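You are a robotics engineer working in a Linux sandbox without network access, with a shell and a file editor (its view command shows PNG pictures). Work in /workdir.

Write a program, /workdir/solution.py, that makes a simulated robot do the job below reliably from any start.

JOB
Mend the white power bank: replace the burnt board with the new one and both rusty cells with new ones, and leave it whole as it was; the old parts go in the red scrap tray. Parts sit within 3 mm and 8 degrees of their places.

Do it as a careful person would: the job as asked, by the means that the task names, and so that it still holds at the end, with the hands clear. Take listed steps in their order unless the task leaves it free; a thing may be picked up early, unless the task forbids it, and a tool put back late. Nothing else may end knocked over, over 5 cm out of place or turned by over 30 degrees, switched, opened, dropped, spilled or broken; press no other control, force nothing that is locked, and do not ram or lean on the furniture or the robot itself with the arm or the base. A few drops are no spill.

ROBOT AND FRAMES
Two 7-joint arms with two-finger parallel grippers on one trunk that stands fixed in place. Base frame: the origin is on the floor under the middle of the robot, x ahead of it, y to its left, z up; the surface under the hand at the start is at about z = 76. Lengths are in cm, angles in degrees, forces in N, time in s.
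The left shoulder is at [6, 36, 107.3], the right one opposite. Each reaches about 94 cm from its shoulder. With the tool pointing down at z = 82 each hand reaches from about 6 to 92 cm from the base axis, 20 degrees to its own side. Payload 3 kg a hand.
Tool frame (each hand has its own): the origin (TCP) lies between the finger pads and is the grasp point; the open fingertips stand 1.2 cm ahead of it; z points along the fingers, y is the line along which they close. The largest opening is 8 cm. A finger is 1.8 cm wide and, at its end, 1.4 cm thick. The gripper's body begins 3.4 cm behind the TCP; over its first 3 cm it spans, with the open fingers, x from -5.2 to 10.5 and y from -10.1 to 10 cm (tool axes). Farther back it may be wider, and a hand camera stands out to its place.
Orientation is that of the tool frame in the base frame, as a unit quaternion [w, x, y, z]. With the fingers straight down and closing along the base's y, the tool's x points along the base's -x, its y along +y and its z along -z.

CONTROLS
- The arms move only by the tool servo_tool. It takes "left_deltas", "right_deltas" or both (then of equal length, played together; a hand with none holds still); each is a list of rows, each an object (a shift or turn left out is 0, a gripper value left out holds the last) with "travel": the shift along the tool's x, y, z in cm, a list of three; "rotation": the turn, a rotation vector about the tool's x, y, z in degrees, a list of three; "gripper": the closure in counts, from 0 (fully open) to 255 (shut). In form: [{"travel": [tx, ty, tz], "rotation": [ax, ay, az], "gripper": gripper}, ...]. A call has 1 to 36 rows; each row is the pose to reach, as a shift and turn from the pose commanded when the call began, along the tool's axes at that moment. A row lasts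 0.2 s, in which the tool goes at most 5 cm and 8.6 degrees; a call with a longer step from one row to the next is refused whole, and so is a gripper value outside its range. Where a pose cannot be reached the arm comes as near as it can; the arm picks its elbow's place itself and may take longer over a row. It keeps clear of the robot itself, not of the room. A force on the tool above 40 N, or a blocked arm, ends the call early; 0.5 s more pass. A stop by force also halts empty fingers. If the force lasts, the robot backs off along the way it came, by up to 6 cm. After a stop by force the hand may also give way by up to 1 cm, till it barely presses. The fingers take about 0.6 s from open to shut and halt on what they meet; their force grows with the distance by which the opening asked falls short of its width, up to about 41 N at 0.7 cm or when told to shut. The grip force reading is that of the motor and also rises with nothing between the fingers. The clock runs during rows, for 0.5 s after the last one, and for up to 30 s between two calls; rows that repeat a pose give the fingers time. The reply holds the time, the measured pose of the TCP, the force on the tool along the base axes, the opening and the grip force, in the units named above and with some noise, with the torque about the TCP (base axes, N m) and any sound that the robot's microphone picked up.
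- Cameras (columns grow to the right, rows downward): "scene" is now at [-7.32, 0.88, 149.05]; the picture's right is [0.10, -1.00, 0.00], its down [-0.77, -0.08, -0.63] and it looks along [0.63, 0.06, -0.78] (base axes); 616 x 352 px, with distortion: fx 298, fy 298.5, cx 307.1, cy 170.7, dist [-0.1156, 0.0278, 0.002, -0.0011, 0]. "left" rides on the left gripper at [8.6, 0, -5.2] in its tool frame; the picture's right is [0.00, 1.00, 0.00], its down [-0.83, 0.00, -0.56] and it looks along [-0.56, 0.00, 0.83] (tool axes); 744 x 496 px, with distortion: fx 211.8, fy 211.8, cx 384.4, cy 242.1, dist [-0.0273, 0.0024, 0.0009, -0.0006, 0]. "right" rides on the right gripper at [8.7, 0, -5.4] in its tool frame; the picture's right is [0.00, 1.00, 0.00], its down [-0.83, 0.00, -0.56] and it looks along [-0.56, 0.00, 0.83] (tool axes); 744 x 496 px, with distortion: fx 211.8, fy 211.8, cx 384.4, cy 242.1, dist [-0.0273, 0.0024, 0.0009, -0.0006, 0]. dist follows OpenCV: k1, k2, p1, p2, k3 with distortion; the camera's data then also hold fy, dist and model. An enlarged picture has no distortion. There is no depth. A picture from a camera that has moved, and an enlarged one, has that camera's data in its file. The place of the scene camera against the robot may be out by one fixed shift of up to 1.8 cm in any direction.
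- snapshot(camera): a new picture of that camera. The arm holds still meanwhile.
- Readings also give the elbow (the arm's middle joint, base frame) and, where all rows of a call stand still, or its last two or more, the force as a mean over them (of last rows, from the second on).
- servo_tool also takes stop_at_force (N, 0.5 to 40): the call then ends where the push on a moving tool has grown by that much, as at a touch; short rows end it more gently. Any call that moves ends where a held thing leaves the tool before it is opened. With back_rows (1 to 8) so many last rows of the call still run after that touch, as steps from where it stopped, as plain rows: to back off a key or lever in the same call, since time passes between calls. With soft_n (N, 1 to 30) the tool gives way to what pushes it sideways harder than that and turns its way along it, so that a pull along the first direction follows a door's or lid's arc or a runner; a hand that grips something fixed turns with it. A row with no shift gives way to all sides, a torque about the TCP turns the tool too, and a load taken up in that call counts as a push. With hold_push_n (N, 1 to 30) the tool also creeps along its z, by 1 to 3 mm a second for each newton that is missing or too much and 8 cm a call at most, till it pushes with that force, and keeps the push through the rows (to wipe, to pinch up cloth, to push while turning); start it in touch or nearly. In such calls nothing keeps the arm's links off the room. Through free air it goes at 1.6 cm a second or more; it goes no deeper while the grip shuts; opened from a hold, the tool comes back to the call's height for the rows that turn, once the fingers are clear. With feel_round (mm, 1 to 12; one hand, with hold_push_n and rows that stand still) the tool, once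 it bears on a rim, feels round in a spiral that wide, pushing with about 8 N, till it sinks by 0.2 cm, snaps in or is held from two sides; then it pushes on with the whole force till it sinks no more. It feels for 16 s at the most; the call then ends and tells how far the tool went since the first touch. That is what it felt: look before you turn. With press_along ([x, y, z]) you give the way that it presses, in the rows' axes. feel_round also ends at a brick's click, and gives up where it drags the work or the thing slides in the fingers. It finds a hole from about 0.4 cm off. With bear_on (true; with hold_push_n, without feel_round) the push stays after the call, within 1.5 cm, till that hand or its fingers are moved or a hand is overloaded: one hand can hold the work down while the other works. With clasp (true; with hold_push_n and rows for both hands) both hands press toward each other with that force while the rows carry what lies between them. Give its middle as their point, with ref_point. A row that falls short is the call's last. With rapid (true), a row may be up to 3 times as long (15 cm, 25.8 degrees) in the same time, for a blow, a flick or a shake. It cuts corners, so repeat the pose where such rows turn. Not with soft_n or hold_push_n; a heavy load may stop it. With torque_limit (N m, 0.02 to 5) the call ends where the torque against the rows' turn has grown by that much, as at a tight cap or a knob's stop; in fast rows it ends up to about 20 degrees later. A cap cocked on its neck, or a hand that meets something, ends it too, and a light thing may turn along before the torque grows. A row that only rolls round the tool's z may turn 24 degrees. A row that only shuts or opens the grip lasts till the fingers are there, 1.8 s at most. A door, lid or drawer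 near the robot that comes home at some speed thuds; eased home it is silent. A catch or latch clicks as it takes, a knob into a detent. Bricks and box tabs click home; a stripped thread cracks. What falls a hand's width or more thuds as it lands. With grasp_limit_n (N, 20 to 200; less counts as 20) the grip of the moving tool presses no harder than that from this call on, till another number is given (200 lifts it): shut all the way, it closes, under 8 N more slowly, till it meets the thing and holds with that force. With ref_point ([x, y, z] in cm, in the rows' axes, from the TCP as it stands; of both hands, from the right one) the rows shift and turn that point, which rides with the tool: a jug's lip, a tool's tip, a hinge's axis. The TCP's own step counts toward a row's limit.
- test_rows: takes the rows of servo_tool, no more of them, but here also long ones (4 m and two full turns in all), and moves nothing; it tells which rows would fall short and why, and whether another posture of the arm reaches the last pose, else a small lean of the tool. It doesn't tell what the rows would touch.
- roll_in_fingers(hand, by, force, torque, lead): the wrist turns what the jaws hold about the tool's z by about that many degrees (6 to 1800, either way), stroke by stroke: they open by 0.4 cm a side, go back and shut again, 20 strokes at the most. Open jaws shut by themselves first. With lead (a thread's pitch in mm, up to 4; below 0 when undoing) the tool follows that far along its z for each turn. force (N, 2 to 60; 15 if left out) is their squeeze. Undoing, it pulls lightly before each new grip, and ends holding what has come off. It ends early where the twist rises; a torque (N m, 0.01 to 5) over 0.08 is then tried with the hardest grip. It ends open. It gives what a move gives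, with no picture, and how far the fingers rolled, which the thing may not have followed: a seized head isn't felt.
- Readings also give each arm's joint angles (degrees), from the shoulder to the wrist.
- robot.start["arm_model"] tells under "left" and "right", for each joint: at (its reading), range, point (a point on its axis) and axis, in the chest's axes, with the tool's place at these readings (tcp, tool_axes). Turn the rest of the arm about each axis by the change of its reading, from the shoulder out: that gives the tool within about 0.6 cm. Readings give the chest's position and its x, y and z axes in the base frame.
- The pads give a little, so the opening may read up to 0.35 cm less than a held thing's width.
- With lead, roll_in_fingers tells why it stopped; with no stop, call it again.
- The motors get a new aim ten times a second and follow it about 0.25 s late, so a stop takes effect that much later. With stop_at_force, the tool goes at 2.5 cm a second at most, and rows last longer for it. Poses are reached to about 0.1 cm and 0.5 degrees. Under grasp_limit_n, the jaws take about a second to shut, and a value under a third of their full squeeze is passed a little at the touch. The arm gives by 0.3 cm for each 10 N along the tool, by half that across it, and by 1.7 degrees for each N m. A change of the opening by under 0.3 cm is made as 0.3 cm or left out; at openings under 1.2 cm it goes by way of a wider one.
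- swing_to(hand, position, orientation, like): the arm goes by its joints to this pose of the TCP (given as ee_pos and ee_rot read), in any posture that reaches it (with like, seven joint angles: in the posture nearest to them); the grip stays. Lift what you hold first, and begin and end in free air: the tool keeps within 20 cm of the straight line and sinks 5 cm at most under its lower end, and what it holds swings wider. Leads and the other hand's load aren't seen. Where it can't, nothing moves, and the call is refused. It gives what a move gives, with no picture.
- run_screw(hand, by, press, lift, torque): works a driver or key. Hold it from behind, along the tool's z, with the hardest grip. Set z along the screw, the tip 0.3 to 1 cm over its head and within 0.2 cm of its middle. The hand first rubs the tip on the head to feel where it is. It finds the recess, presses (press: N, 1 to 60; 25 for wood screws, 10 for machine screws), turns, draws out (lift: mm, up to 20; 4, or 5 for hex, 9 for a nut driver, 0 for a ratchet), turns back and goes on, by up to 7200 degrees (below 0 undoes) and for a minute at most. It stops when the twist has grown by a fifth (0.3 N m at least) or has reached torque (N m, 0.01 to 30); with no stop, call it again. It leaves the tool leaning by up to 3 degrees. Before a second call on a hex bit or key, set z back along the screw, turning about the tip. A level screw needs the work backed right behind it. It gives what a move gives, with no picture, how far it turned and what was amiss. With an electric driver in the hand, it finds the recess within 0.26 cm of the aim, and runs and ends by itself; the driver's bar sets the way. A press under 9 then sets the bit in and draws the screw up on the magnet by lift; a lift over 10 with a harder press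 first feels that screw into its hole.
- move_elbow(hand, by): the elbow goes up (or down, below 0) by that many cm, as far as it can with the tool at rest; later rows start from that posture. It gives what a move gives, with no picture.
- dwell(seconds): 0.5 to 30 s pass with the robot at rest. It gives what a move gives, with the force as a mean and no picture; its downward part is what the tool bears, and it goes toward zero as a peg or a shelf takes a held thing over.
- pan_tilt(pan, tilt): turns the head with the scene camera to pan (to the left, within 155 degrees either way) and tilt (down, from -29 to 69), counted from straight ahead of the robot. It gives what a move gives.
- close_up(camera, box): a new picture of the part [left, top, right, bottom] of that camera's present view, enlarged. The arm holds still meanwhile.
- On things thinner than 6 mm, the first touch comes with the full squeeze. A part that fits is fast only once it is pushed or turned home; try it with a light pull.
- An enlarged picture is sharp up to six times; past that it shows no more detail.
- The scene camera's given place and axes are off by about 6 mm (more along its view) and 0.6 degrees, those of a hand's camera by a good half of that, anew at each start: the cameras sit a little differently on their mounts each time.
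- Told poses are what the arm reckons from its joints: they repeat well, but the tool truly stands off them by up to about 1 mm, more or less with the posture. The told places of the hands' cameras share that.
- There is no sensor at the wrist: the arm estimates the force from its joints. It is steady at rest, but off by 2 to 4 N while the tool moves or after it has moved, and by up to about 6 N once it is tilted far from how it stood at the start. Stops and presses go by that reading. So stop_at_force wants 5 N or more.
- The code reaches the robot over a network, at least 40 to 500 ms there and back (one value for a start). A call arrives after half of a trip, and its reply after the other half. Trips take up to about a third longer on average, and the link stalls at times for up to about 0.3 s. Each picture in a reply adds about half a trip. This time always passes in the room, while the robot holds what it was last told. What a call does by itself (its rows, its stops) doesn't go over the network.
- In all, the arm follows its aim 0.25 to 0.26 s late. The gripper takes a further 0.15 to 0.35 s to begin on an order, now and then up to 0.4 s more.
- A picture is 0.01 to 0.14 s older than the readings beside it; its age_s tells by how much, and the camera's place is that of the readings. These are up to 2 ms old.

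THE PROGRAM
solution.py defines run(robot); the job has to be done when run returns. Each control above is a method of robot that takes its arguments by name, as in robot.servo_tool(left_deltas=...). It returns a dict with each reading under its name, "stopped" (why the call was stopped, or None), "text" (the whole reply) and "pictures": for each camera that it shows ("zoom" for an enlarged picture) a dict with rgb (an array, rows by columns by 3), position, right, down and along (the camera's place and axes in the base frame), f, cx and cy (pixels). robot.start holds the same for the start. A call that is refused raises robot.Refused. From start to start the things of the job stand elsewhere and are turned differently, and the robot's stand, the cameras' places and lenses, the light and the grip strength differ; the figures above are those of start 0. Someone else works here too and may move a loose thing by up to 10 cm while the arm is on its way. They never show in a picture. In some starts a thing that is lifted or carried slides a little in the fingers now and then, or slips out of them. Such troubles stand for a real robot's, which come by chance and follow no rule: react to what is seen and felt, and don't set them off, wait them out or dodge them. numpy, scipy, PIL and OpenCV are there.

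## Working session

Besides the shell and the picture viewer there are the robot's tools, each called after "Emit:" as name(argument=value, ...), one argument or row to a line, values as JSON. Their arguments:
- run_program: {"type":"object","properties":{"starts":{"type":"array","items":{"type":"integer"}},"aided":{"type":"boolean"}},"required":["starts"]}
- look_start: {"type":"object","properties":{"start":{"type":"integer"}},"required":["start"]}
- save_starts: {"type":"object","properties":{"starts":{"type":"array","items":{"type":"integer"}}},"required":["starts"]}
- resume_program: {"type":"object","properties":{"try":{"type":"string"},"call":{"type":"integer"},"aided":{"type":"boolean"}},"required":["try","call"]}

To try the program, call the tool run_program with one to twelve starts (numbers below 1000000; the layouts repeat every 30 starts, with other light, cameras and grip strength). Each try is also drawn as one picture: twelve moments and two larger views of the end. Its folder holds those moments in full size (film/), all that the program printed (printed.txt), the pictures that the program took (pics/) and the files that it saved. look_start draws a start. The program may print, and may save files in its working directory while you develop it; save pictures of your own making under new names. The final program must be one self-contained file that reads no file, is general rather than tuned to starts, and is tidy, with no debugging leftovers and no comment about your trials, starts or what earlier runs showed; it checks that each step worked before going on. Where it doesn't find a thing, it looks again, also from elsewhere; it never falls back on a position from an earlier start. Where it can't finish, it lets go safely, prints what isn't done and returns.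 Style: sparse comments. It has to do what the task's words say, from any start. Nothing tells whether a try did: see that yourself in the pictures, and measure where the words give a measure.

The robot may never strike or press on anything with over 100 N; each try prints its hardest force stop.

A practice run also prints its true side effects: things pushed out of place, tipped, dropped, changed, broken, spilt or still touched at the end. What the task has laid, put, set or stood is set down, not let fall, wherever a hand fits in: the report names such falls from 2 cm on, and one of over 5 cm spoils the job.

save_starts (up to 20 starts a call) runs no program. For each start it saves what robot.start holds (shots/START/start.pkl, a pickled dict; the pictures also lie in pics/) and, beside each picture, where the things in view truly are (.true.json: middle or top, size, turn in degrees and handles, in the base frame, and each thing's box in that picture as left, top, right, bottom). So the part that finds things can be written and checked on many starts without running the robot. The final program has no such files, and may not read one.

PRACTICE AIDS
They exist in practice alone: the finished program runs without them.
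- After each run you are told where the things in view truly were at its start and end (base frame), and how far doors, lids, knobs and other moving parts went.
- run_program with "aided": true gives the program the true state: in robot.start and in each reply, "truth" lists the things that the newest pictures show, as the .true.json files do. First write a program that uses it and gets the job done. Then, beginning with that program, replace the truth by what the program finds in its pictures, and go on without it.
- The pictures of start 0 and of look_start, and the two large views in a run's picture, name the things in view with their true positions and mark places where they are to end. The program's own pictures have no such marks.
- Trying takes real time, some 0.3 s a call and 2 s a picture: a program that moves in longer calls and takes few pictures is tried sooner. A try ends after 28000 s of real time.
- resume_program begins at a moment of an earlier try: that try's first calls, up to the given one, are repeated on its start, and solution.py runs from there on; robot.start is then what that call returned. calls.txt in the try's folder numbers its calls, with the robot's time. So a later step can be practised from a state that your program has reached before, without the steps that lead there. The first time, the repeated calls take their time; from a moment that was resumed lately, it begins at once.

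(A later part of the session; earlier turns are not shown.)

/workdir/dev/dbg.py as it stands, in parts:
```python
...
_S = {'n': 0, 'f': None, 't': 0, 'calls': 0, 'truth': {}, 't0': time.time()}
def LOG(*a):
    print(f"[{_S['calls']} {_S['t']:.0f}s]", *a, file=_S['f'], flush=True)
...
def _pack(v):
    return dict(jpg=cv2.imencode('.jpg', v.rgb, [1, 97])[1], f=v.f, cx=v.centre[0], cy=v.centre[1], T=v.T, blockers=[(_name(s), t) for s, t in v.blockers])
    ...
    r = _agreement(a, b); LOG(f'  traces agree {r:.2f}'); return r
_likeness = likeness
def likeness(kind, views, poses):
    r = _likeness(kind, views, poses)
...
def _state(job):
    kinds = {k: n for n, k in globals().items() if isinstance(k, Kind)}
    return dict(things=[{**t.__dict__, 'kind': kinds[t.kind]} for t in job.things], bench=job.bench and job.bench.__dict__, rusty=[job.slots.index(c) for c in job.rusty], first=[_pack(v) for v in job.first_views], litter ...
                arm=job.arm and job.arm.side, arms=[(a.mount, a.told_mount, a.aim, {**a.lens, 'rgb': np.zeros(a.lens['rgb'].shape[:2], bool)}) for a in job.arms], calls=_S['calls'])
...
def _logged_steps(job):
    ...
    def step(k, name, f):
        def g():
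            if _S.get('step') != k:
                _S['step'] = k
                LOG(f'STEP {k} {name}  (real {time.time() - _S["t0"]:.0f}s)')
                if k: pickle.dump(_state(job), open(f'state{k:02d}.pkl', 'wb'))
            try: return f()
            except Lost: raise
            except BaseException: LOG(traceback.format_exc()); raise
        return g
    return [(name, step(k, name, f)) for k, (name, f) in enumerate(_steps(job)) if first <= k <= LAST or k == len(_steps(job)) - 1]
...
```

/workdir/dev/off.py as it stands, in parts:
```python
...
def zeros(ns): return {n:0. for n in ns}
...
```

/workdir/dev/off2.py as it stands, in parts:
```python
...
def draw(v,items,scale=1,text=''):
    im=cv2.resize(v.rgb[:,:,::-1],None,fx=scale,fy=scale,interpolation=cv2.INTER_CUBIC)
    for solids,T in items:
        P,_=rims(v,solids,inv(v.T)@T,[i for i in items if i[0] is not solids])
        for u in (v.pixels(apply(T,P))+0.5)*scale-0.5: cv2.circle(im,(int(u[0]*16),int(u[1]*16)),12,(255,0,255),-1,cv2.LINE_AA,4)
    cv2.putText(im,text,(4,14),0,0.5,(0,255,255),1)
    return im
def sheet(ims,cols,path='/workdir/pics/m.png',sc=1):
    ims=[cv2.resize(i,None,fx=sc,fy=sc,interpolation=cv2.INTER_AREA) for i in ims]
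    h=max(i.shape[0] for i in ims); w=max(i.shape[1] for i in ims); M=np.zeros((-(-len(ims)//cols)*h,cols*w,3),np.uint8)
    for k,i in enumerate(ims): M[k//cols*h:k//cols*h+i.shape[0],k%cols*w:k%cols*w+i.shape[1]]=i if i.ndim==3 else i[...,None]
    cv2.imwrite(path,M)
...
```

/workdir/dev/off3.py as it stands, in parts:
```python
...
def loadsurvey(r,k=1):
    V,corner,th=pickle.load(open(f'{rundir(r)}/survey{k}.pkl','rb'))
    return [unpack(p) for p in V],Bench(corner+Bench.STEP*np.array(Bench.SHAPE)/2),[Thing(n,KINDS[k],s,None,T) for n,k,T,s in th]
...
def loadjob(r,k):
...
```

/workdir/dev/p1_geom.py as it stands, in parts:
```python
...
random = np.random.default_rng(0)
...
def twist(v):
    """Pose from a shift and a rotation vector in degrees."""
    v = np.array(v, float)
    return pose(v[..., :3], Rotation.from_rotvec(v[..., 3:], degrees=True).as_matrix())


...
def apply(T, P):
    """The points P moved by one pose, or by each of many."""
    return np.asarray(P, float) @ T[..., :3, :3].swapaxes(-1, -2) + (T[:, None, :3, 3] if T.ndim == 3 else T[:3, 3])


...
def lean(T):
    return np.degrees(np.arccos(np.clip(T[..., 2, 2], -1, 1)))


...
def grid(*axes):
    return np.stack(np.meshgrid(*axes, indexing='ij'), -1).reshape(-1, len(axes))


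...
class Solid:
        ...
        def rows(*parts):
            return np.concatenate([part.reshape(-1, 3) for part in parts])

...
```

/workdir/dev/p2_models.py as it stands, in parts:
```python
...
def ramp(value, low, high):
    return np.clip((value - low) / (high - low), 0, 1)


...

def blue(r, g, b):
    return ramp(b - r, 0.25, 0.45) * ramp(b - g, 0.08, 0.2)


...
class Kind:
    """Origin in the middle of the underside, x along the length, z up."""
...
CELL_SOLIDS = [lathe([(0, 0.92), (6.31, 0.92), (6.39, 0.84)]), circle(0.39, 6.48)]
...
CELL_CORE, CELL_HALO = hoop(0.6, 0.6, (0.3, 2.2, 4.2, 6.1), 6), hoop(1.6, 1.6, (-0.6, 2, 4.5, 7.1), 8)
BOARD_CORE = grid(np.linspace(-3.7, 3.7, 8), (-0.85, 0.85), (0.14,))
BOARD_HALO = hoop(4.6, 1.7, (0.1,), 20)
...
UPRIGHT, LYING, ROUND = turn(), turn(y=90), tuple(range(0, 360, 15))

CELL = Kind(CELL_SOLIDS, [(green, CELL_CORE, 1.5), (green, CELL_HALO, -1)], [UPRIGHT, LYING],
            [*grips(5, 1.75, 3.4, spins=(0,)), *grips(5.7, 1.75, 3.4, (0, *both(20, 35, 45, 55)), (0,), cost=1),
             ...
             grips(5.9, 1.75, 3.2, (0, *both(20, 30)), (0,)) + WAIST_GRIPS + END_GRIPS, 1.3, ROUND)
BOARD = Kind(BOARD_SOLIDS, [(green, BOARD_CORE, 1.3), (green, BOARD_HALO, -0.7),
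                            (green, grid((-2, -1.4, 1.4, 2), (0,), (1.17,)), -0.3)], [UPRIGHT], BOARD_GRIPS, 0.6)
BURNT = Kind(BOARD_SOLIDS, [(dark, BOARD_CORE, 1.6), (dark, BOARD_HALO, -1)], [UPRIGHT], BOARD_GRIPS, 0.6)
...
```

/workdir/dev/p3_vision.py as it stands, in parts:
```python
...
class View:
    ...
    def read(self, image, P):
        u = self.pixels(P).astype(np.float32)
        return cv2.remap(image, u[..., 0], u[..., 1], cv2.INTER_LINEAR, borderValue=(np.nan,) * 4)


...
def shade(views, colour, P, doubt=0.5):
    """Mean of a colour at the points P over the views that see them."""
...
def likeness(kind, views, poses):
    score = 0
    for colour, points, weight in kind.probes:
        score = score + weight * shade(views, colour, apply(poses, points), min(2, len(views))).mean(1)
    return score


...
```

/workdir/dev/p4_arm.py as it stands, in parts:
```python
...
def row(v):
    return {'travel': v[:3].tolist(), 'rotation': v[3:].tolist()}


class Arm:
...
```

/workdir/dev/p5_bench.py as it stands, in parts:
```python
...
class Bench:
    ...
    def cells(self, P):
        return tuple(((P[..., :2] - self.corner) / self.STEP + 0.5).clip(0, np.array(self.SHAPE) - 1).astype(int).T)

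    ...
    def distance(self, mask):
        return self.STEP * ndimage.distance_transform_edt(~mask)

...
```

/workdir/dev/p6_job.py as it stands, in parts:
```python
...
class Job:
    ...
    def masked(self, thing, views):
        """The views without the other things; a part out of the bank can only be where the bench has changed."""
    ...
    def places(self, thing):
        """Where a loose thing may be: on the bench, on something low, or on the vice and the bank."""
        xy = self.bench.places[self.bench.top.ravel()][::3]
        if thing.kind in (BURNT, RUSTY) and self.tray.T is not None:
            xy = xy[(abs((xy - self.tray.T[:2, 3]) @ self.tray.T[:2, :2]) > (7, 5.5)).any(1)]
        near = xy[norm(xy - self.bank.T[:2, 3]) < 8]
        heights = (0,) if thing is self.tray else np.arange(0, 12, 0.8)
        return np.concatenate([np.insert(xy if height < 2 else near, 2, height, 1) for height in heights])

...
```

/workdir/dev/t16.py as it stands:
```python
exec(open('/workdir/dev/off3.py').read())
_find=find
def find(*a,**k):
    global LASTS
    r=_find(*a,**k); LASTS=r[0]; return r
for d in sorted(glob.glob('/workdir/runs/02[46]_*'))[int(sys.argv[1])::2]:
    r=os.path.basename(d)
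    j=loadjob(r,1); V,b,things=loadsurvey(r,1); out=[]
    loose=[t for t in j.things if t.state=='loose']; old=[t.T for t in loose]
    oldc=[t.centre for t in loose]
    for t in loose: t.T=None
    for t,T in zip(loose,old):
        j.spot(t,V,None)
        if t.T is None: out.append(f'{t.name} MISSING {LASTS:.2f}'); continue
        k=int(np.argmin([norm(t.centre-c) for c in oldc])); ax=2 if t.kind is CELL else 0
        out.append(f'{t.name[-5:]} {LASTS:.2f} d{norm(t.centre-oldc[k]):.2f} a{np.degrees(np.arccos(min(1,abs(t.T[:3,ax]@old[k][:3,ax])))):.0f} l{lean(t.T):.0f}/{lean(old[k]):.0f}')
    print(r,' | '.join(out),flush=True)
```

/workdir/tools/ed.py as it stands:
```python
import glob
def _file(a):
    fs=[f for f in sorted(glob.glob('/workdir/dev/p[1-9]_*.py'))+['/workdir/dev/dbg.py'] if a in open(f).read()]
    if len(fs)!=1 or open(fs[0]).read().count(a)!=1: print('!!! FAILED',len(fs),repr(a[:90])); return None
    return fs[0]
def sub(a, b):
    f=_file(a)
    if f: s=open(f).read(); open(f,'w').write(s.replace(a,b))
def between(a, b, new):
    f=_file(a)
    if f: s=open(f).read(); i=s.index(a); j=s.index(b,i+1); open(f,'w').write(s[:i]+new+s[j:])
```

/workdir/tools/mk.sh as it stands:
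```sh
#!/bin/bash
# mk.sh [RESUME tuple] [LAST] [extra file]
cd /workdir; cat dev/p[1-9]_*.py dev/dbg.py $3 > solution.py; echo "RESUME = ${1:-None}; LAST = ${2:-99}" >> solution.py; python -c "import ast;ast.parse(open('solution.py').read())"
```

```bash
cd /workdir; cat > /tmp/e3.py <<'E'
exec(open('tools/ed.py').read())
sub('''def blue(r, g, b):''', '''def vivid(r, g, b):
    return ramp(g - np.maximum(r, b), 0.38, 0.55)


def blue(r, g, b):''')
sub("CELL = Kind(CELL_SOLIDS, [(green, CELL_CORE, 1.5), (green, CELL_HALO, -1)], [UPRIGHT, LYING],", "CELL = Kind(CELL_SOLIDS, [(green, CELL_CORE, 1.1), (vivid, CELL_CORE, 0.5), (green, CELL_HALO, -1)], [UPRIGHT, LYING],")
sub('''[(green, BOARD_CORE, 1.3), (green, BOARD_HALO, -0.7),
''', '''[(green, BOARD_CORE, 1.4), (vivid, BOARD_CORE, -0.3), (green, BOARD_HALO, -0.7),
''')
E
python /tmp/e3.py; cat >> dev/t16.py <<'E'
    for t,o in ((j.cells[0],j.board),(j.board,j.cells[0])):
        keep=t.T,o.T; c=o.centre; t.T=o.T=None
        s=_find(t.kind,j.masked(t,V),[*c[:2],0]+grid(np.arange(-2,2.1,.5),np.arange(-2,2.1,.5),(0,.8,1.6)))[0]; t.T,o.T=keep
        print(f'      {o.name} as {t.name} {s:.2f}',end='')
    print()
E
python dev/t16.py 0 > /tmp/a.txt & python dev/t16.py 1; wait; cat /tmp/a.txt
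```

```text
024_start64  tray 1.25 d0.30 a1 l0/0 |  cell 1.28 d0.29 a1 l0/1 |  cell 1.21 d0.18 a2 l3/1 | board 1.15 d0.17 a1 l11/12
      new board as new cell 0.92      new cell as new board 0.32
024_start66  tray 1.27 d0.32 a0 l0/0 |  cell 1.24 d0.16 a1 l0/1 |  cell 1.19 d0.32 a2 l2/0 | board 1.20 d0.09 a0 l0/0
      new board as new cell 0.61      new cell as new board 0.39
024_start68  tray 1.25 d0.34 a1 l0/0 |  cell 1.28 d0.04 a1 l1/2 |  cell 1.23 d0.18 a1 l2/3 | board 1.09 d0.09 a0 l0/2
      new board as new cell 0.57      new cell as new board 0.51
024_start89  tray 1.26 d0.29 a0 l0/0 |  cell 1.25 d0.17 a2 l2/0 |  cell 1.23 d0.07 a1 l85/86 | board 1.34 d0.08 a2 l2/0
      new board as new cell 0.63      new cell as new board 0.51
026_start102  tray 1.23 d0.34 a0 l0/0 |  cell 1.27 d0.26 a1 l1/1 |  cell 1.27 d0.34 a2 l2/1 | board 1.18 d0.04 a2 l3/3
      new board as new cell 0.71      new cell as new board 0.48
026_start104  tray 1.19 d0.29 a0 l0/0 |  cell 1.30 d0.06 a1 l0/1 |  cell 1.26 d0.07 a1 l1/2 | board 1.23 d0.04 a0 l0/0
      new board as new cell 0.64      new cell as new board 0.35
026_start106  tray 1.24 d0.18 a1 l0/0 |  cell 1.28 d0.18 a2 l0/2 |  cell 1.12 d0.07 a1 l1/1 | board 1.23 d0.05 a1 l21/22
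      new board as new cell 0.70      new cell as new board 0.34
026_start110  tray 1.18 d0.20 a0 l0/0 |  cell 1.30 d0.02 a1 l1/0 |  cell 1.26 d0.11 a3 l1/2 | board 1.29 d0.06 a1 l2/1
      new board as new cell 0.68      new cell as new board 0.54
026_start112  tray 1.26 d0.26 a0 l0/0 |  cell 1.25 d0.17 a1 l1/1 |  cell 1.22 d0.10 a1 l1/1 | board 1.20 d0.04 a2 l1/1
      new board as new cell 0.61      new cell as new board 0.55
026_start99  tray 1.23 d0.07 a1 l0/0 |  cell 1.26 d0.06 a2 l1/1 |  cell 1.26 d0.10 a2 l2/1 | board 1.29 d0.02 a1 l0/0
      new board as new cell 0.71      new cell as new board 0.36
024_start63  tray 1.25 d0.29 a1 l0/0 |  cell 1.23 d0.17 a1 l0/1 |  cell 1.21 d0.32 a1 l0/1 | board 1.21 d0.07 a1 l1/0
      new board as new cell 0.61      new cell as new board 0.47
024_start65  tray 1.22 d0.27 a0 l0/0 |  cell 1.31 d0.07 a1 l2/2 |  cell 1.26 d0.13 a1 l1/0 | board 1.20 d0.07 a2 l13/11
      new board as new cell 0.75      new cell as new board 0.52
024_start67  tray 1.26 d0.25 a0 l0/0 |  cell 1.24 d0.15 a2 l1/1 |  cell 1.23 d0.05 a2 l1/1 | board 1.34 d0.05 a1 l0/1
      new board as new cell 0.62      new cell as new board 0.45
024_start84  tray 1.26 d0.31 a0 l0/0 |  cell 1.23 d0.13 a1 l1/2 | new cell MISSING 0.78 | board 1.12 d0.07 a1 l27/25
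      new board as new cell 0.78      new cell as new board 0.45
026_start101  tray 1.25 d0.16 a0 l0/0 |  cell 1.33 d0.05 a1 l1/2 |  cell 1.31 d0.14 a0 l0/0 | board 1.30 d0.06 a0 l0/1
      new board as new cell 0.67      new cell as new board 0.36
026_start103  tray 1.23 d0.37 a0 l0/0 |  cell 1.25 d0.29 a0 l1/1 |  cell 1.24 d0.12 a1 l2/1 | board 1.34 d0.01 a2 l0/0
      new board as new cell 0.69      new cell as new board 0.44
026_start105  tray 1.26 d0.38 a0 l0/0 |  cell 1.26 d0.06 a1 l2/0 |  cell 1.13 d0.16 a2 l3/0 | board 1.12 d0.04 a0 l1/1
      new board as new cell 0.60      new cell as new board 0.35
026_start107  tray 1.26 d0.31 a0 l0/0 |  cell 1.27 d0.24 a1 l1/0 |  cell 1.24 d0.10 a1 l1/1 | board 1.13 d0.08 a0 l7/7
      new board as new cell 0.62      new cell as new board 0.40
026_start111  tray 1.26 d0.29 a0 l0/0 |  cell 1.28 d0.12 a1 l1/1 |  cell 1.27 d0.12 a1 l1/0 | board 1.27 d0.02 a0 l0/0
      new board as new cell 0.60      new cell as new board 0.37
026_start90  tray 1.24 d0.17 a0 l0/0 |  cell 1.34 d0.09 a0 l0/0 |  cell 1.25 d0.06 a1 l2/3 | board 1.22 d0.06 a1 l8/3
      new board as new cell 0.71      new cell as new board 0.34
```

```bash
cd /workdir; cat > dev/t18.py <<'E'
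exec(open('/workdir/dev/off3.py').read())
r='024_start84'
j=loadjob(r,1); V,b,things=loadsurvey(r,1)
for t in j.cells:
    W=j.masked(t,V)
    print(t.centre,lean(t.T),likeness(t.kind,W,t.T[None]),likeness(t.kind,V,t.T[None]),[shade(W,c,apply(t.T,p)[None]).mean() for c,p,w in t.kind.probes])
    for k in range(3):
        s,T=find(t.kind,W,j.places(t)); print(s,apply(T,t.kind.middle),lean(T))
t=j.cells[0]
print(j.bench.top[j.bench.cells(t.centre)], j.bench.middle)
sheet([draw(v,[t.body]) for v in V],4,sc=0.5)
E
python dev/t18.py
```

```text
[ 35.034 -19.908  76.947] 90.4908102795582 [1.157] [1.157] [np.float64(0.9975408234530025), np.float64(0.5918168743546294), np.float64(0.2359886218327105)]
1.1753016721663865 [ 35.119 -19.837  76.923] 90.04720360715223
1.1741733888270336 [ 35.093 -19.838  76.924] 90.07868659467584
1.17111087126689 [ 35.072 -19.802  76.935] 90.2741731728772
[ 58.704 -22.928  79.321] 1.9467479492616282 [1.214] [1.19] [np.float64(1.0), np.float64(0.8202379886037435), np.float64(0.2965898504311829)]
1.2313531327486025 [ 58.555 -22.957  79.207] 0.7592860315818348
1.2374132461505436 [ 58.569 -22.97   79.202] 0.4125733931870012
1.2330308897918845 [ 58.656 -22.933  79.209] 0.8793762609541015
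False [49.876 -4.093]
```

View /workdir/pics/m.png

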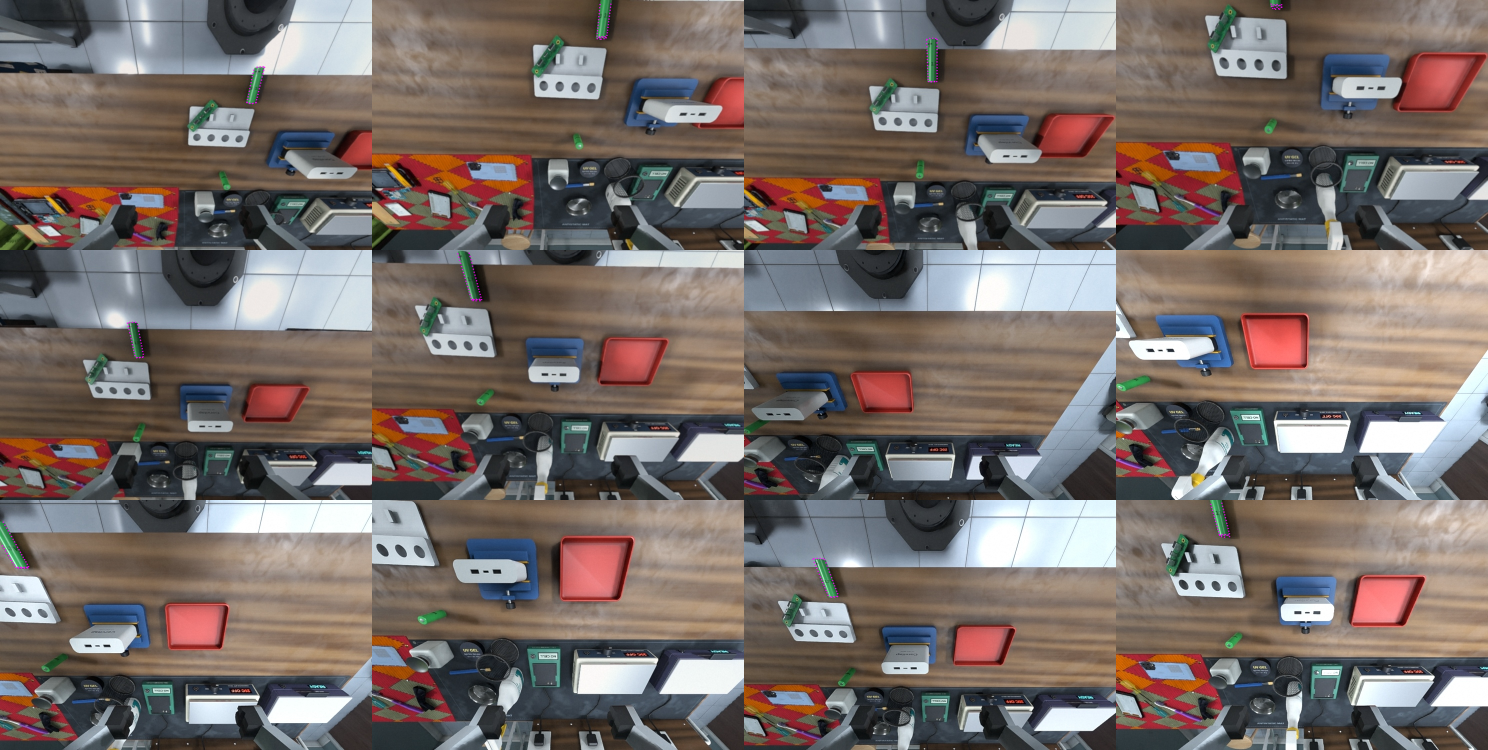

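```bash
cd /workdir; cat > /tmp/e3.py <<'E'
exec(open('tools/ed.py').read())
sub("xy = self.bench.places[self.bench.top.ravel()][::3]", "xy = self.bench.places[self.bench.distance(self.bench.top).ravel() < 4][::3]")
sub('''            except Lost: raise
''', '''            except Lost: raise
            except Trouble: pickle.dump(_state(job), open('state99.pkl', 'wb')); LOG(traceback.format_exc()); raise
''')
sub('''_likeness = likeness
''', '''_overviews = Job.overviews
def _ov(self, jitter):
    V = _overviews(self, jitter); _S['ov'] = _S.get('ov', 0) + 1
    pickle.dump([_pack(v) for v in V], open(f"views{_S['ov']}.pkl", 'wb')); pickle.dump(_state(self), open(f"viewstate{_S['ov']}.pkl", 'wb')) if self.bench else 0
    LOG('  overviews', _S['ov'])
    return V
Job.overviews = _ov
_likeness = likeness
''')
E
python /tmp/e3.py; cat > dev/drop.py <<'E'

_D = dict(load=None, armed=None, n=0, rng=None)
_servo = Arm.servo
def _drop_servo(self, rows, **options):
    if _D['rng'] is None: _D['rng'] = np.random.default_rng(int(self.lens['rgb'].sum()))
    rng = _D['rng']
    if self.load is not None and _D['load'] is not self.first_hold:
        _D['load'] = self.first_hold
        _D['armed'] = rng.choice([0, 1, 1, 2]) if rng.random() < DROP_P.get(self.load.name, DROP_P['*']) and _D['n'] < DROP_N else None
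    if self.load and not options and len(rows) > 2 and _D['armed'] is not None:
        _D['armed'] -= 1
        if _D['armed'] < 0:
            _D['armed'] = None; _D['n'] += 1
            k = rng.integers(0, len(rows) - 2)
            g = int(255 * (1 - min(8, self.width + 0.7) / 8))
            T = self.aim @ twist(np.r_[rows[k + 1]['travel'], rows[k + 1]['rotation']]) @ self.hold
            LOG('  DROP', self.load.name, 'row', k, 'of', len(rows), 'near', T[:3, 3])
            _servo(self, rows[:k] + [{**r, 'gripper': g} for r in rows[k:k + 2]])
            _servo(self, [{**row(np.zeros(6)), 'gripper': 255}] * 2)
            self.stopped = 'dropped'
            return
    _servo(self, rows, **options)
Arm.servo = _drop_servo
DROP_P, DROP_N = {'*': 0.4}, 4
E
sed -i 's/LOST/DROP|LOST/' tools/sm.py; cat tools/sm.py; tools/mk.sh None 99 dev/drop.py
```

```text
import sys,re,glob
# one compact paragraph for each run
for r in sys.argv[1:]:
    for d in (sorted(glob.glob(f'/workdir/runs/{r}_start*')) if re.fullmatch(r'0\d\d',r) else [sorted(glob.glob(f'/workdir/runs/*_start{r}'))[-1]]):
        L=open(d+'/log.txt').read().split('\n'); out=[]; k=0; npl={}
        for l in L:
            m=re.search(r'STEP (\d+)',l)
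            if m: k=int(m[1]); continue
            b=re.sub(r'^\[(\d+) \d+s\] *',r'@\1 ',l); b=re.sub(r' +',' ',b).replace('array','').replace('[ ','[')
            m=re.search(r'share (\S+)',l); s=re.search(r'lower short (\S+)',l); p=re.search(r' plan ',l)
            if p: npl[k]=npl.get(k,0)+1
            bad=(m and float(m[1])<0.5) or re.search(r'short:|DROP|LOST|RECOVER|Trouble:|Error|hold False|seated False|choose None|camera False|feel_round|test_rows|traces|button_up|Refused',l) \
                or (s and abs(float(s[1]))>0.3 and k!=13) or ('STOP' in l and not re.search(r'heard: (pop|snap)|STOP: None \[\]',l) and not ("'stop_at_force': 6" in l and 'as much as was asked' in l and 'heard' not in l)) or (p and npl[k]>1) or (' find ' in l and k>0)
            if bad: out.append(f'  s{k} '+re.sub(r'stopped in (row \d+) \(\w+ hand\): the force on the tool changed by as much as was asked;.*?(\[)',r'touch \1 \2',b)[:190])
        print('==',d.split('/')[-1],'last step',k,L[-2][:14],'snap' if any('snap' in l for l in L) else 'NO SNAP'); print('\n'.join(out[:int(40)]))
```

Emit:
run_program(
  starts=[120,129,135,137,142,113,115,116],
  aided=true,
)

```text
start 120: the program ran to its end; ended at 1091 s after 544 calls; force stops 0; side effects: pb rusty0 was dropped, not set down; picture: runs/027_start120/film.png
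truly, at the start (base frame, cm): green cell middle [43.5, 3.8, 79.2], turned 163.0 degrees; green cell middle [43.0, -9.4, 79.2], turned -148.0 degrees; new board middle [63.1, -18.5, 78.0], turned 95.0 degrees; white outer shell middle [55.0, 6.0, 83.5], turned -90.0 degrees; burnt board middle [55.0, 6.0, 86.4], turned -90.0 degrees; scrap top [55.0, 24.5, 76.4], turned -90.0 degrees; red scrap tray middle [55.0, 24.5, 77.2], turned -90.0 degrees; alcohol dish middle [74.0, -18.0, 84.4], slid to -0.0 (shut 0.0, open 0.7); new parts stand middle [59.8, -13.0, 76.7], turned -96.0 degrees; warming plate dial middle [73.0, 30.8, 79.1], turned to -90.0 degrees (shut -90.0, open 90.0); alcohol dispenser middle [74.0, -18.0, 79.7], turned 90.0 degrees; warming plate key middle [73.6, 25.2, 79.3], slid to -0.0 (shut 0.0, open 0.2); blue bench vice middle [55.9, 6.0, 78.0], turned -90.0 degrees; glue tin lid middle [74.0, -8.0, 77.7], turned 90.0 degrees; tin of ultraviolet glue middle [74.0, -8.0, 77.0], turned 90.0 degrees; tool pot middle [74.5, 1.2, 80.9], turned 90.0 degrees
truly, at the end (base frame, cm): green cell middle [43.5, 3.8, 79.2], turned 163.0 degrees; green cell middle [55.0, 7.0, 82.0], turned -90.0 degrees; green cell middle [43.0, -9.4, 79.2], turned -148.0 degrees; green cell middle [55.0, 2.8, 82.0], turned -90.0 degrees; orange cell spacer middle [46.9, 41.9, 76.7], turned -90.0 degrees; new board middle [63.1, -18.5, 78.0], turned 95.0 degrees; white outer shell middle [47.0, -26.0, 79.8], turned -90.0 degrees; burnt board middle [54.9, 26.7, 77.0], turned 0.0 degrees; rusty cell middle [57.0, 16.5, 76.9], turned 88.0 degrees; rusty cell middle [55.0, 4.9, 82.0], turned -90.0 degrees; scrap top [55.0, 24.5, 76.4], turned -90.0 degrees; red scrap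 tray middle [55.0, 24.5, 77.2], turned -90.0 degrees; ultraviolet lamp box key middle [73.7, 53.0, 77.9], slid to -0.0 (shut 0.0, open 0.2)
truly, parts that move: alcohol dish slides from 0 (shut) to 7 (open) mm: -0 at the start, -0 to -0 on the way, -0 at the end; warming plate dial turns from -90 (shut) to 90 (open) degrees: -90 at the start, -90 to -90 on the way, -90 at the end; warming plate key slides from 0 (shut) to 2 (open) mm: -0 at the start, -0 to -0 on the way, -0 at the end; ultraviolet lamp box key slides from 0 (shut) to 2 (open) mm: -0 at the start, -0 to -0 on the way, -0 at the end; screen cleaner spray trigger turns from 0 (shut) to 20 (open) degrees: -0 at the start, -0 to -0 on the way, -0 at the end; cell charger key slides from 0 (shut) to 2 (open) mm: -0 at the start, -0 to -0 on the way, -0 at the end; ultraviolet box lid turns from 0 (shut) to 100 (open) degrees: -0 at the start, -0 to -0 on the way, -0 at the end
Stopped: the step went wrong again and again. Not done: scrapping the first rusty cell, scrapping the second rusty cell, fitting the first new cell, fitting the second new cell, putting the spacer back, fitting the new board, putting the shell back, pressing the shell home.

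start 129: the program ran to its end; ended at 718 s after 469 calls; force stops 0; side effects: none; picture: runs/027_start129/film.png
truly, at the start (base frame, cm): green cell middle [60.5, 0.7, 79.2], turned -17.0 degrees; green cell middle [60.3, -6.7, 79.2], turned -98.0 degrees; new board middle [37.5, -11.1, 76.6], turned -73.0 degrees; white outer shell middle [50.0, 6.0, 83.5], turned -90.0 degrees; burnt board middle [50.0, 6.0, 86.4], turned -90.0 degrees; scrap top [50.0, 24.5, 76.4], turned -90.0 degrees; alcohol dish middle [69.0, -18.0, 84.4], slid to -0.0 (shut 0.0, open 0.7); warming plate dial middle [68.0, 30.8, 79.1], turned to -90.0 degrees (shut -90.0, open 90.0); warming plate key middle [68.6, 25.2, 79.3], slid to -0.0 (shut 0.0, open 0.2); alcohol dispenser middle [69.0, -18.0, 79.7], turned 90.0 degrees; warming plate middle [75.3, 33.0, 79.7], turned -90.0 degrees; red scrap tray middle [50.0, 24.5, 77.2], turned -90.0 degrees; new parts stand middle [49.6, -12.5, 76.7], turned -90.0 degrees; glue tin lid middle [69.0, -8.0, 77.7], turned 90.0 degrees; tin of ultraviolet glue middle [69.0, -8.0, 77.0], turned 90.0 degrees; ultraviolet lamp box key middle [68.7, 53.0, 77.9], slid to -0.0 (shut 0.0, open 0.2)
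truly, at the end (base frame, cm): green cell middle [50.0, 9.2, 82.0], turned 42.0 degrees; green cell middle [50.0, 5.0, 82.0], turned -83.0 degrees; orange cell spacer middle [50.0, 6.0, 85.6], turned -90.0 degrees; new board middle [50.0, 6.0, 86.4], turned -90.0 degrees; white outer shell middle [50.0, 6.0, 83.5], turned -90.0 degrees; burnt board middle [50.0, 22.2, 77.0], turned 1.0 degrees; rusty cell middle [49.7, 28.8, 77.3], turned -74.0 degrees; rusty cell middle [49.6, 19.6, 77.3], turned -90.0 degrees; scrap top [50.0, 24.3, 76.4], turned -90.0 degrees; red scrap tray middle [50.0, 24.3, 77.2], turned -90.0 degrees; ultraviolet lamp box key middle [68.7, 53.0, 77.9], slid to -0.0 (shut 0.0, open 0.2); warming plate dial middle [68.0, 30.8, 79.1], turned to -90.0 degrees (shut -90.0, open 90.0); ultraviolet box lid middle [75.1, 60.0, 82.1], turned to -0.0 degrees (shut 0.0, open 100.0); blue back cover middle [71.5, -40.1, 76.1], turned -2.0 degrees; warming plate key middle [68.6, 25.2, 79.3], slid to -0.0 (shut 0.0, open 0.2)
truly, parts that move: alcohol dish slides from 0 (shut) to 7 (open) mm: -0 at the start, -0 to -0 on the way, -0 at the end; warming plate dial turns from -90 (shut) to 90 (open) degrees: -90 at the start, -90 to -90 on the way, -90 at the end; warming plate key slides from 0 (shut) to 2 (open) mm: -0 at the start, -0 to -0 on the way, -0 at the end; ultraviolet lamp box key slides from 0 (shut) to 2 (open) mm: -0 at the start, -0 to -0 on the way, -0 at the end; screen cleaner spray trigger turns from 0 (shut) to 20 (open) degrees: -0 at the start, -0 to -0 on the way, -0 at the end; ultraviolet box lid turns from 0 (shut) to 100 (open) degrees: -0 at the start, -0 to -0 on the way, -0 at the end; cell charger key slides from 0 (shut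) to 2 (open) mm: -0 at the start, -0 to -0 on the way, -0 at the end
The power bank is mended and the old parts are in the scrap tray.

start 135: the program ran to its end; ended at 617 s after 387 calls; force stops 0; side effects: none; picture: runs/027_start135/film.png
truly, at the start (base frame, cm): green cell middle [62.9, -11.8, 79.2], turned 9.0 degrees; green cell middle [69.1, 8.2, 79.2], turned -44.0 degrees; new board middle [44.1, -23.3, 76.6], turned 32.0 degrees; white outer shell middle [55.0, 1.0, 83.5], turned -90.0 degrees; burnt board middle [55.0, 1.0, 86.4], turned -90.0 degrees; scrap top [55.0, 19.5, 76.4], turned -90.0 degrees; alcohol dish middle [74.0, -23.0, 84.4], slid to -0.0 (shut 0.0, open 0.7); red scrap tray middle [55.0, 19.5, 77.2], turned -90.0 degrees; warming plate dial middle [73.0, 25.8, 79.1], turned to -90.0 degrees (shut -90.0, open 90.0); alcohol dispenser middle [74.0, -23.0, 79.7], turned 90.0 degrees; warming plate key middle [73.6, 20.2, 79.3], slid to -0.0 (shut 0.0, open 0.2); glue tin lid middle [74.0, -13.0, 77.7], turned 90.0 degrees; new parts stand middle [54.6, -17.5, 76.7], turned -90.0 degrees; warming plate middle [80.3, 28.0, 79.7], turned -90.0 degrees; tin of ultraviolet glue middle [74.0, -13.0, 77.0], turned 90.0 degrees; tool pot middle [74.5, -3.8, 80.9], turned 90.0 degrees
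truly, at the end (base frame, cm): green cell middle [55.0, 4.1, 82.0], turned 34.0 degrees; green cell middle [55.0, 0.0, 82.0], turned -53.0 degrees; orange cell spacer middle [55.0, 1.0, 85.6], turned -90.0 degrees; new board middle [55.0, 0.9, 86.4], turned -90.0 degrees; white outer shell middle [55.0, 1.0, 83.5], turned -90.0 degrees; burnt board middle [55.1, 22.2, 77.0], turned 1.0 degrees; rusty cell middle [54.9, 15.4, 77.3], turned -104.0 degrees; rusty cell middle [56.3, 25.1, 77.3], turned -94.0 degrees; scrap top [55.1, 20.2, 76.4], turned -89.0 degrees; ultraviolet lamp box key middle [73.7, 48.0, 77.9], slid to -0.0 (shut 0.0, open 0.2); red scrap tray middle [55.1, 20.2, 77.2], turned -89.0 degrees
truly, parts that move: alcohol dish slides from 0 (shut) to 7 (open) mm: -0 at the start, -0 to -0 on the way, -0 at the end; warming plate dial turns from -90 (shut) to 90 (open) degrees: -90 at the start, -90 to -90 on the way, -90 at the end; warming plate key slides from 0 (shut) to 2 (open) mm: -0 at the start, -0 to -0 on the way, -0 at the end; screen cleaner spray trigger turns from 0 (shut) to 20 (open) degrees: -0 at the start, -0 to -0 on the way, -0 at the end; ultraviolet lamp box key slides from 0 (shut) to 2 (open) mm: -0 at the start, -0 to -0 on the way, -0 at the end; cell charger key slides from 0 (shut) to 2 (open) mm: -0 at the start, -0 to -0 on the way, -0 at the end; ultraviolet box lid turns from 0 (shut) to 100 (open) degrees: -0 at the start, -0 to -0 on the way, -0 at the end
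The power bank is mended and the old parts are in the scrap tray.

start 137: the program ran to its end; ended at 304 s after 196 calls; force stops 0; side effects: none; picture: runs/027_start137/film.png
truly, at the start (base frame, cm): green cell middle [42.6, -24.7, 79.2], turned 70.0 degrees; green cell middle [43.9, -15.2, 79.2], turned -139.0 degrees; new board middle [49.5, -29.5, 77.3], turned -13.0 degrees; white outer shell middle [55.0, -9.0, 83.5], turned -90.0 degrees; burnt board middle [55.0, -9.0, 86.4], turned -90.0 degrees; scrap top [55.0, 9.5, 76.4], turned -90.0 degrees; red scrap tray middle [55.0, 9.5, 77.2], turned -90.0 degrees; alcohol dish middle [74.0, -33.0, 84.4], slid to -0.0 (shut 0.0, open 0.7); new parts stand middle [56.1, -31.0, 76.7], turned -126.0 degrees; blue bench vice middle [55.9, -9.0, 78.0], turned -90.0 degrees; alcohol dispenser middle [74.0, -33.0, 79.7], turned 90.0 degrees; warming plate key middle [73.6, 10.2, 79.3], slid to -0.0 (shut 0.0, open 0.2); warming plate dial middle [73.0, 15.8, 79.1], turned to -90.0 degrees (shut -90.0, open 90.0); glue tin lid middle [74.0, -23.0, 77.7], turned 90.0 degrees; tin of ultraviolet glue middle [74.0, -23.0, 77.0], turned 90.0 degrees; cell charger key middle [75.2, -5.3, 78.6], slid to -0.0 (shut 0.0, open 0.2)
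truly, at the end (base frame, cm): green cell middle [42.6, -24.7, 79.2], turned 70.0 degrees; green cell middle [55.0, -8.0, 82.0], turned -90.0 degrees; green cell middle [43.9, -15.2, 79.2], turned -139.0 degrees; green cell middle [55.0, -12.2, 82.0], turned -90.0 degrees; orange cell spacer middle [55.0, -9.0, 85.6], turned -90.0 degrees; new board middle [49.5, -29.5, 77.3], turned -13.0 degrees; white outer shell middle [45.0, -45.0, 79.8], turned -90.0 degrees; burnt board middle [54.9, -9.0, 86.4], turned -90.0 degrees; rusty cell middle [55.0, -5.9, 82.0], turned -90.0 degrees; rusty cell middle [55.0, -10.1, 82.0], turned -90.0 degrees; scrap top [55.0, 9.5, 76.4], turned -90.0 degrees; new parts stand middle [56.1, -31.0, 76.7], turned -126.0 degrees; alcohol dish middle [74.0, -33.0, 84.4], slid to -0.0 (shut 0.0, open 0.7); ultraviolet lamp box key middle [73.7, 38.0, 77.9], slid to -0.0 (shut 0.0, open 0.2); alcohol dispenser middle [74.0, -33.0, 79.7], turned 90.0 degrees
truly, parts that move: alcohol dish slides from 0 (shut) to 7 (open) mm: -0 at the start, -0 to -0 on the way, -0 at the end; warming plate key slides from 0 (shut) to 2 (open) mm: -0 at the start, -0 to -0 on the way, -0 at the end; warming plate dial turns from -90 (shut) to 90 (open) degrees: -90 at the start, -90 to -90 on the way, -90 at the end; cell charger key slides from 0 (shut) to 2 (open) mm: -0 at the start, -0 to -0 on the way, -0 at the end; screen cleaner spray trigger turns from 0 (shut) to 20 (open) degrees: -0 at the start, -0 to -0 on the way, -0 at the end; ultraviolet lamp box key slides from 0 (shut) to 2 (open) mm: -0 at the start, -0 to -0 on the way, -0 at the end; ultraviolet box lid turns from 0 (shut) to 100 (open) degrees: -0 at the start, -0 to -0 on the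 way, -0 at the end
Stopped: the burnt board is not to be found. Not done: scrapping the burnt board, taking the spacer off, finding the rusty cells, scrapping the first rusty cell, scrapping the second rusty cell, fitting the first new cell, fitting the second new cell, putting the spacer back, fitting the new board, putting the shell back, pressing the shell home.

start 142: the program ran to its end; ended at 523 s after 346 calls; force stops 0; side effects: pb cell0 on the floor; picture: runs/027_start142/film.png
truly, at the start (base frame, cm): green cell middle [51.7, -9.8, 79.2], turned -46.0 degrees; green cell middle [70.8, -28.7, 79.2], turned -29.0 degrees; new board middle [49.2, -23.7, 76.6], turned 14.0 degrees; white outer shell middle [60.0, -4.0, 83.5], turned -90.0 degrees; burnt board middle [60.0, -4.0, 86.4], turned -90.0 degrees; scrap top [60.0, 14.5, 76.4], turned -90.0 degrees; new parts stand middle [59.6, -22.5, 76.7], turned -90.0 degrees; alcohol dish middle [79.0, -28.0, 84.4], slid to -0.0 (shut 0.0, open 0.7); blue bench vice middle [60.9, -4.0, 78.0], turned -90.0 degrees; red scrap tray middle [60.0, 14.5, 77.2], turned -90.0 degrees; alcohol dispenser middle [79.0, -28.0, 79.7], turned 90.0 degrees; glue tin lid middle [79.0, -18.0, 77.7], turned 90.0 degrees; tin of ultraviolet glue middle [79.0, -18.0, 77.0], turned 90.0 degrees; warming plate key middle [78.6, 15.2, 79.3], slid to -0.0 (shut 0.0, open 0.2); warming plate dial middle [78.0, 20.8, 79.1], turned to -90.0 degrees (shut -90.0, open 90.0); tool pot middle [79.5, -8.8, 80.9], turned 90.0 degrees
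truly, at the end (base frame, cm): green cell middle [27.5, -84.9, 0.9], turned -75.0 degrees; green cell middle [60.0, -2.9, 82.0], turned -90.0 degrees; green cell middle [60.0, -5.0, 82.0], turned 10.0 degrees; green cell middle [60.0, -7.1, 82.0], turned -90.0 degrees; orange cell spacer middle [50.0, 32.0, 76.7], turned -90.0 degrees; new board middle [49.2, -23.7, 76.6], turned 14.0 degrees; white outer shell middle [56.1, -40.1, 79.8], turned -90.0 degrees; burnt board middle [59.9, 16.6, 77.0], turned 1.0 degrees; rusty cell middle [59.4, 19.1, 77.3], turned 93.0 degrees; rusty cell middle [58.7, 10.5, 77.3], turned 89.0 degrees; scrap top [59.9, 14.4, 76.4], turned -90.0 degrees; new parts stand middle [59.6, -22.5, 76.7], turned -90.0 degrees
truly, parts that move: alcohol dish slides from 0 (shut) to 7 (open) mm: -0 at the start, -0 to -0 on the way, -0 at the end; warming plate key slides from 0 (shut) to 2 (open) mm: -0 at the start, -0 to -0 on the way, -0 at the end; warming plate dial turns from -90 (shut) to 90 (open) degrees: -90 at the start, -90 to -90 on the way, -90 at the end; screen cleaner spray trigger turns from 0 (shut) to 20 (open) degrees: -0 at the start, -0 to -0 on the way, -0 at the end; cell charger key slides from 0 (shut) to 2 (open) mm: -0 at the start, -0 to -0 on the way, -0 at the end; ultraviolet lamp box key slides from 0 (shut) to 2 (open) mm: -0 at the start, -0 to -0 on the way, -0 at the end; ultraviolet box lid turns from 0 (shut) to 100 (open) degrees: -0 at the start, -0 to -0 on the way, -0 at the end
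Stopped: the new cell is not to be found. Not done: fitting the second new cell, putting the spacer back, fitting the new board, putting the shell back, pressing the shell home.

start 113: the program ran to its end; ended at 356 s after 235 calls; force stops 0; side effects: pb rusty0 was dropped, not set down; picture: runs/027_start113/film.png
truly, at the start (base frame, cm): green cell middle [49.3, 3.7, 79.2], turned -11.0 degrees; green cell middle [47.7, -2.2, 79.2], turned -33.0 degrees; new board middle [60.8, -23.5, 78.0], turned -46.0 degrees; white outer shell middle [60.0, 1.0, 83.5], turned -90.0 degrees; burnt board middle [60.0, 1.0, 86.4], turned -90.0 degrees; scrap top [60.0, 19.5, 76.4], turned -90.0 degrees; new parts stand middle [59.2, -18.7, 76.7], turned -77.0 degrees; alcohol dish middle [79.0, -23.0, 84.4], slid to -0.0 (shut 0.0, open 0.7); alcohol dispenser middle [79.0, -23.0, 79.7], turned 90.0 degrees; glue tin lid middle [79.0, -13.0, 77.7], turned 90.0 degrees; tin of ultraviolet glue middle [79.0, -13.0, 77.0], turned 90.0 degrees; red scrap tray middle [60.0, 19.5, 77.2], turned -90.0 degrees; blue bench vice middle [60.9, 1.0, 78.0], turned -90.0 degrees; tool pot middle [79.5, -3.8, 80.9], turned 90.0 degrees; glue brush middle [87.0, -17.1, 76.6], turned 96.0 degrees; blue back cover middle [81.5, -45.1, 76.1], turned -2.0 degrees
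truly, at the end (base frame, cm): green cell middle [48.0, 9.0, 79.2], turned -62.0 degrees; green cell middle [60.0, 2.1, 82.0], turned -90.0 degrees; green cell middle [48.0, -33.1, 79.2], turned -34.0 degrees; green cell middle [60.0, -2.1, 82.0], turned -90.0 degrees; orange cell spacer middle [52.5, -7.8, 76.7], turned -6.0 degrees; new board middle [60.8, -23.5, 78.0], turned -46.0 degrees; white outer shell middle [50.0, 37.0, 79.8], turned -90.0 degrees; burnt board middle [60.0, 21.5, 77.0], turned 0.0 degrees; rusty cell middle [66.3, 3.8, 78.4], turned -110.0 degrees; rusty cell middle [60.0, 0.0, 82.0], turned -90.0 degrees; scrap top [60.0, 19.5, 76.4], turned -90.0 degrees
truly, parts that move: alcohol dish slides from 0 (shut) to 7 (open) mm: -0 at the start, -0 to -0 on the way, -0 at the end; screen cleaner spray trigger turns from 0 (shut) to 20 (open) degrees: -0 at the start, -0 to -0 on the way, -0 at the end; cell charger key slides from 0 (shut) to 2 (open) mm: -0 at the start, -0 to -0 on the way, -0 at the end; warming plate dial turns from -90 (shut) to 90 (open) degrees: -90 at the start, -90 to -90 on the way, -90 at the end; warming plate key slides from 0 (shut) to 2 (open) mm: -0 at the start, -0 to -0 on the way, -0 at the end; ultraviolet lamp box key slides from 0 (shut) to 2 (open) mm: -0 at the start, -0 to -0 on the way, -0 at the end; ultraviolet box lid turns from 0 (shut) to 100 (open) degrees: -0 at the start, -0 to -0 on the way, -0 at the end
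Stopped: there is no way to take the rusty cell. Not done: scrapping the first rusty cell, scrapping the second rusty cell, fitting the first new cell, fitting the second new cell, putting the spacer back, fitting the new board, putting the shell back, pressing the shell home.

start 115: the program ran to its end; ended at 832 s after 399 calls; force stops 0; side effects: none; picture: runs/027_start115/film.png
truly, at the start (base frame, cm): green cell middle [47.0, -16.6, 79.2], turned 53.0 degrees; green cell middle [67.5, 2.6, 79.2], turned -116.0 degrees; new board middle [42.5, -1.2, 76.6], turned 69.0 degrees; white outer shell middle [55.0, 11.0, 83.5], turned -90.0 degrees; burnt board middle [55.0, 11.0, 86.4], turned -90.0 degrees; scrap top [55.0, 29.5, 76.4], turned -90.0 degrees; alcohol dish middle [74.0, -13.0, 84.4], slid to -0.0 (shut 0.0, open 0.7); red scrap tray middle [55.0, 29.5, 77.2], turned -90.0 degrees; alcohol dispenser middle [74.0, -13.0, 79.7], turned 90.0 degrees; new parts stand middle [54.6, -7.5, 76.7], turned -90.0 degrees; glue tin lid middle [74.0, -3.0, 77.7], turned 90.0 degrees; tin of ultraviolet glue middle [74.0, -3.0, 77.0], turned 90.0 degrees; blue bench vice middle [55.9, 11.0, 78.0], turned -90.0 degrees; screen cleaner spray trigger middle [88.6, 7.5, 94.0], turned to -0.0 degrees (shut 0.0, open 20.0); tool pot middle [74.5, 6.2, 80.9], turned 90.0 degrees; glue brush middle [82.0, -7.1, 76.6], turned 96.0 degrees
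truly, at the end (base frame, cm): green cell middle [47.0, -16.6, 79.2], turned 53.0 degrees; green cell middle [55.0, 12.1, 82.0], turned -90.0 degrees; green cell middle [67.5, 2.6, 79.2], turned -116.0 degrees; green cell middle [55.0, 7.9, 82.0], turned -90.0 degrees; orange cell spacer middle [63.7, -27.5, 76.7], turned -93.0 degrees; new board middle [42.5, -1.2, 76.6], turned 69.0 degrees; white outer shell middle [47.0, 47.0, 79.8], turned -90.0 degrees; burnt board middle [54.9, 31.6, 77.0], turned 0.0 degrees; rusty cell middle [55.0, 14.2, 82.0], turned -90.0 degrees; rusty cell middle [53.6, 10.6, 82.6], turned -102.0 degrees; scrap top [55.0, 29.5, 76.4], turned -90.0 degrees; red scrap tray middle [55.0, 29.5, 77.2], turned -90.0 degrees; warming plate dial middle [73.0, 35.8, 79.1], turned to -90.0 degrees (shut -90.0, open 90.0); ultraviolet lamp box key middle [73.7, 58.0, 77.9], slid to -0.0 (shut 0.0, open 0.2)
truly, parts that move: alcohol dish slides from 0 (shut) to 7 (open) mm: -0 at the start, -0 to -0 on the way, -0 at the end; screen cleaner spray trigger turns from 0 (shut) to 20 (open) degrees: -0 at the start, -0 to -0 on the way, -0 at the end; warming plate dial turns from -90 (shut) to 90 (open) degrees: -90 at the start, -90 to -90 on the way, -90 at the end; ultraviolet lamp box key slides from 0 (shut) to 2 (open) mm: -0 at the start, -0 to -0 on the way, -0 at the end; cell charger key slides from 0 (shut) to 2 (open) mm: -0 at the start, -0 to -0 on the way, -0 at the end; warming plate key slides from 0 (shut) to 2 (open) mm: -0 at the start, -0 to -0 on the way, -0 at the end; ultraviolet box lid turns from 0 (shut) to 100 (open) degrees: -0 at the start, -0 to -0 on the way, -0 at the end
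Stopped: the step went wrong again and again. Not done: scrapping the first rusty cell, scrapping the second rusty cell, fitting the first new cell, fitting the second new cell, putting the spacer back, fitting the new board, putting the shell back, pressing the shell home.

start 116: the program ran to its end; ended at 642 s after 380 calls; force stops 0; side effects: none; picture: runs/027_start116/film.png
truly, at the start (base frame, cm): green cell middle [42.1, -7.0, 79.2], turned -155.0 degrees; green cell middle [57.2, -15.6, 79.2], turned 28.0 degrees; new board middle [59.9, -31.2, 76.6], turned 179.0 degrees; white outer shell middle [55.0, -4.0, 83.5], turned -90.0 degrees; burnt board middle [55.0, -4.0, 86.4], turned -90.0 degrees; scrap top [55.0, 14.5, 76.4], turned -90.0 degrees; warming plate dial middle [73.0, 20.8, 79.1], turned to -90.0 degrees (shut -90.0, open 90.0); new parts stand middle [49.8, -28.8, 76.7], turned -71.0 degrees; warming plate key middle [73.6, 15.2, 79.3], slid to -0.0 (shut 0.0, open 0.2); warming plate middle [80.3, 23.0, 79.7], turned -90.0 degrees; ultraviolet lamp box key middle [73.7, 43.0, 77.9], slid to -0.0 (shut 0.0, open 0.2); alcohol dish middle [74.0, -28.0, 84.4], slid to -0.0 (shut 0.0, open 0.7); red scrap tray middle [55.0, 14.5, 77.2], turned -90.0 degrees; ultraviolet box lid middle [80.1, 50.0, 82.1], turned to -0.0 degrees (shut 0.0, open 100.0); alcohol dispenser middle [74.0, -28.0, 79.7], turned 90.0 degrees; blue bench vice middle [55.9, -4.0, 78.0], turned -90.0 degrees
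truly, at the end (base frame, cm): green cell middle [55.0, -5.0, 82.0], turned 180.0 degrees; green cell middle [55.0, -0.8, 82.0], turned 38.0 degrees; orange cell spacer middle [55.0, -4.0, 85.6], turned -90.0 degrees; new board middle [55.0, -4.0, 86.4], turned -90.0 degrees; white outer shell middle [55.0, -4.0, 83.5], turned -90.0 degrees; burnt board middle [55.3, 12.4, 77.0], turned -180.0 degrees; rusty cell middle [54.8, 9.7, 77.3], turned 90.0 degrees; rusty cell middle [55.2, 18.8, 77.3], turned 75.0 degrees; scrap top [55.0, 14.5, 76.4], turned -90.0 degrees; new parts stand middle [49.8, -28.8, 76.7], turned -71.0 degrees; ultraviolet lamp box key middle [73.7, 43.0, 77.9], slid to -0.0 (shut 0.0, open 0.2); alcohol dish middle [74.0, -28.0, 84.4], slid to -0.0 (shut 0.0, open 0.7)
truly, parts that move: warming plate dial turns from -90 (shut) to 90 (open) degrees: -90 at the start, -90 to -90 on the way, -90 at the end; warming plate key slides from 0 (shut) to 2 (open) mm: -0 at the start, -0 to -0 on the way, -0 at the end; ultraviolet lamp box key slides from 0 (shut) to 2 (open) mm: -0 at the start, -0 to -0 on the way, -0 at the end; alcohol dish slides from 0 (shut) to 7 (open) mm: -0 at the start, -0 to -0 on the way, -0 at the end; ultraviolet box lid turns from 0 (shut) to 100 (open) degrees: -0 at the start, -0 to -0 on the way, -0 at the end; screen cleaner spray trigger turns from 0 (shut) to 20 (open) degrees: -0 at the start, -0 to -0 on the way, -0 at the end; cell charger key slides from 0 (shut) to 2 (open) mm: -0 at the start, -0 to -0 on the way, -0 at the end
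The power bank is mended and the old parts are in the scrap tray.
```

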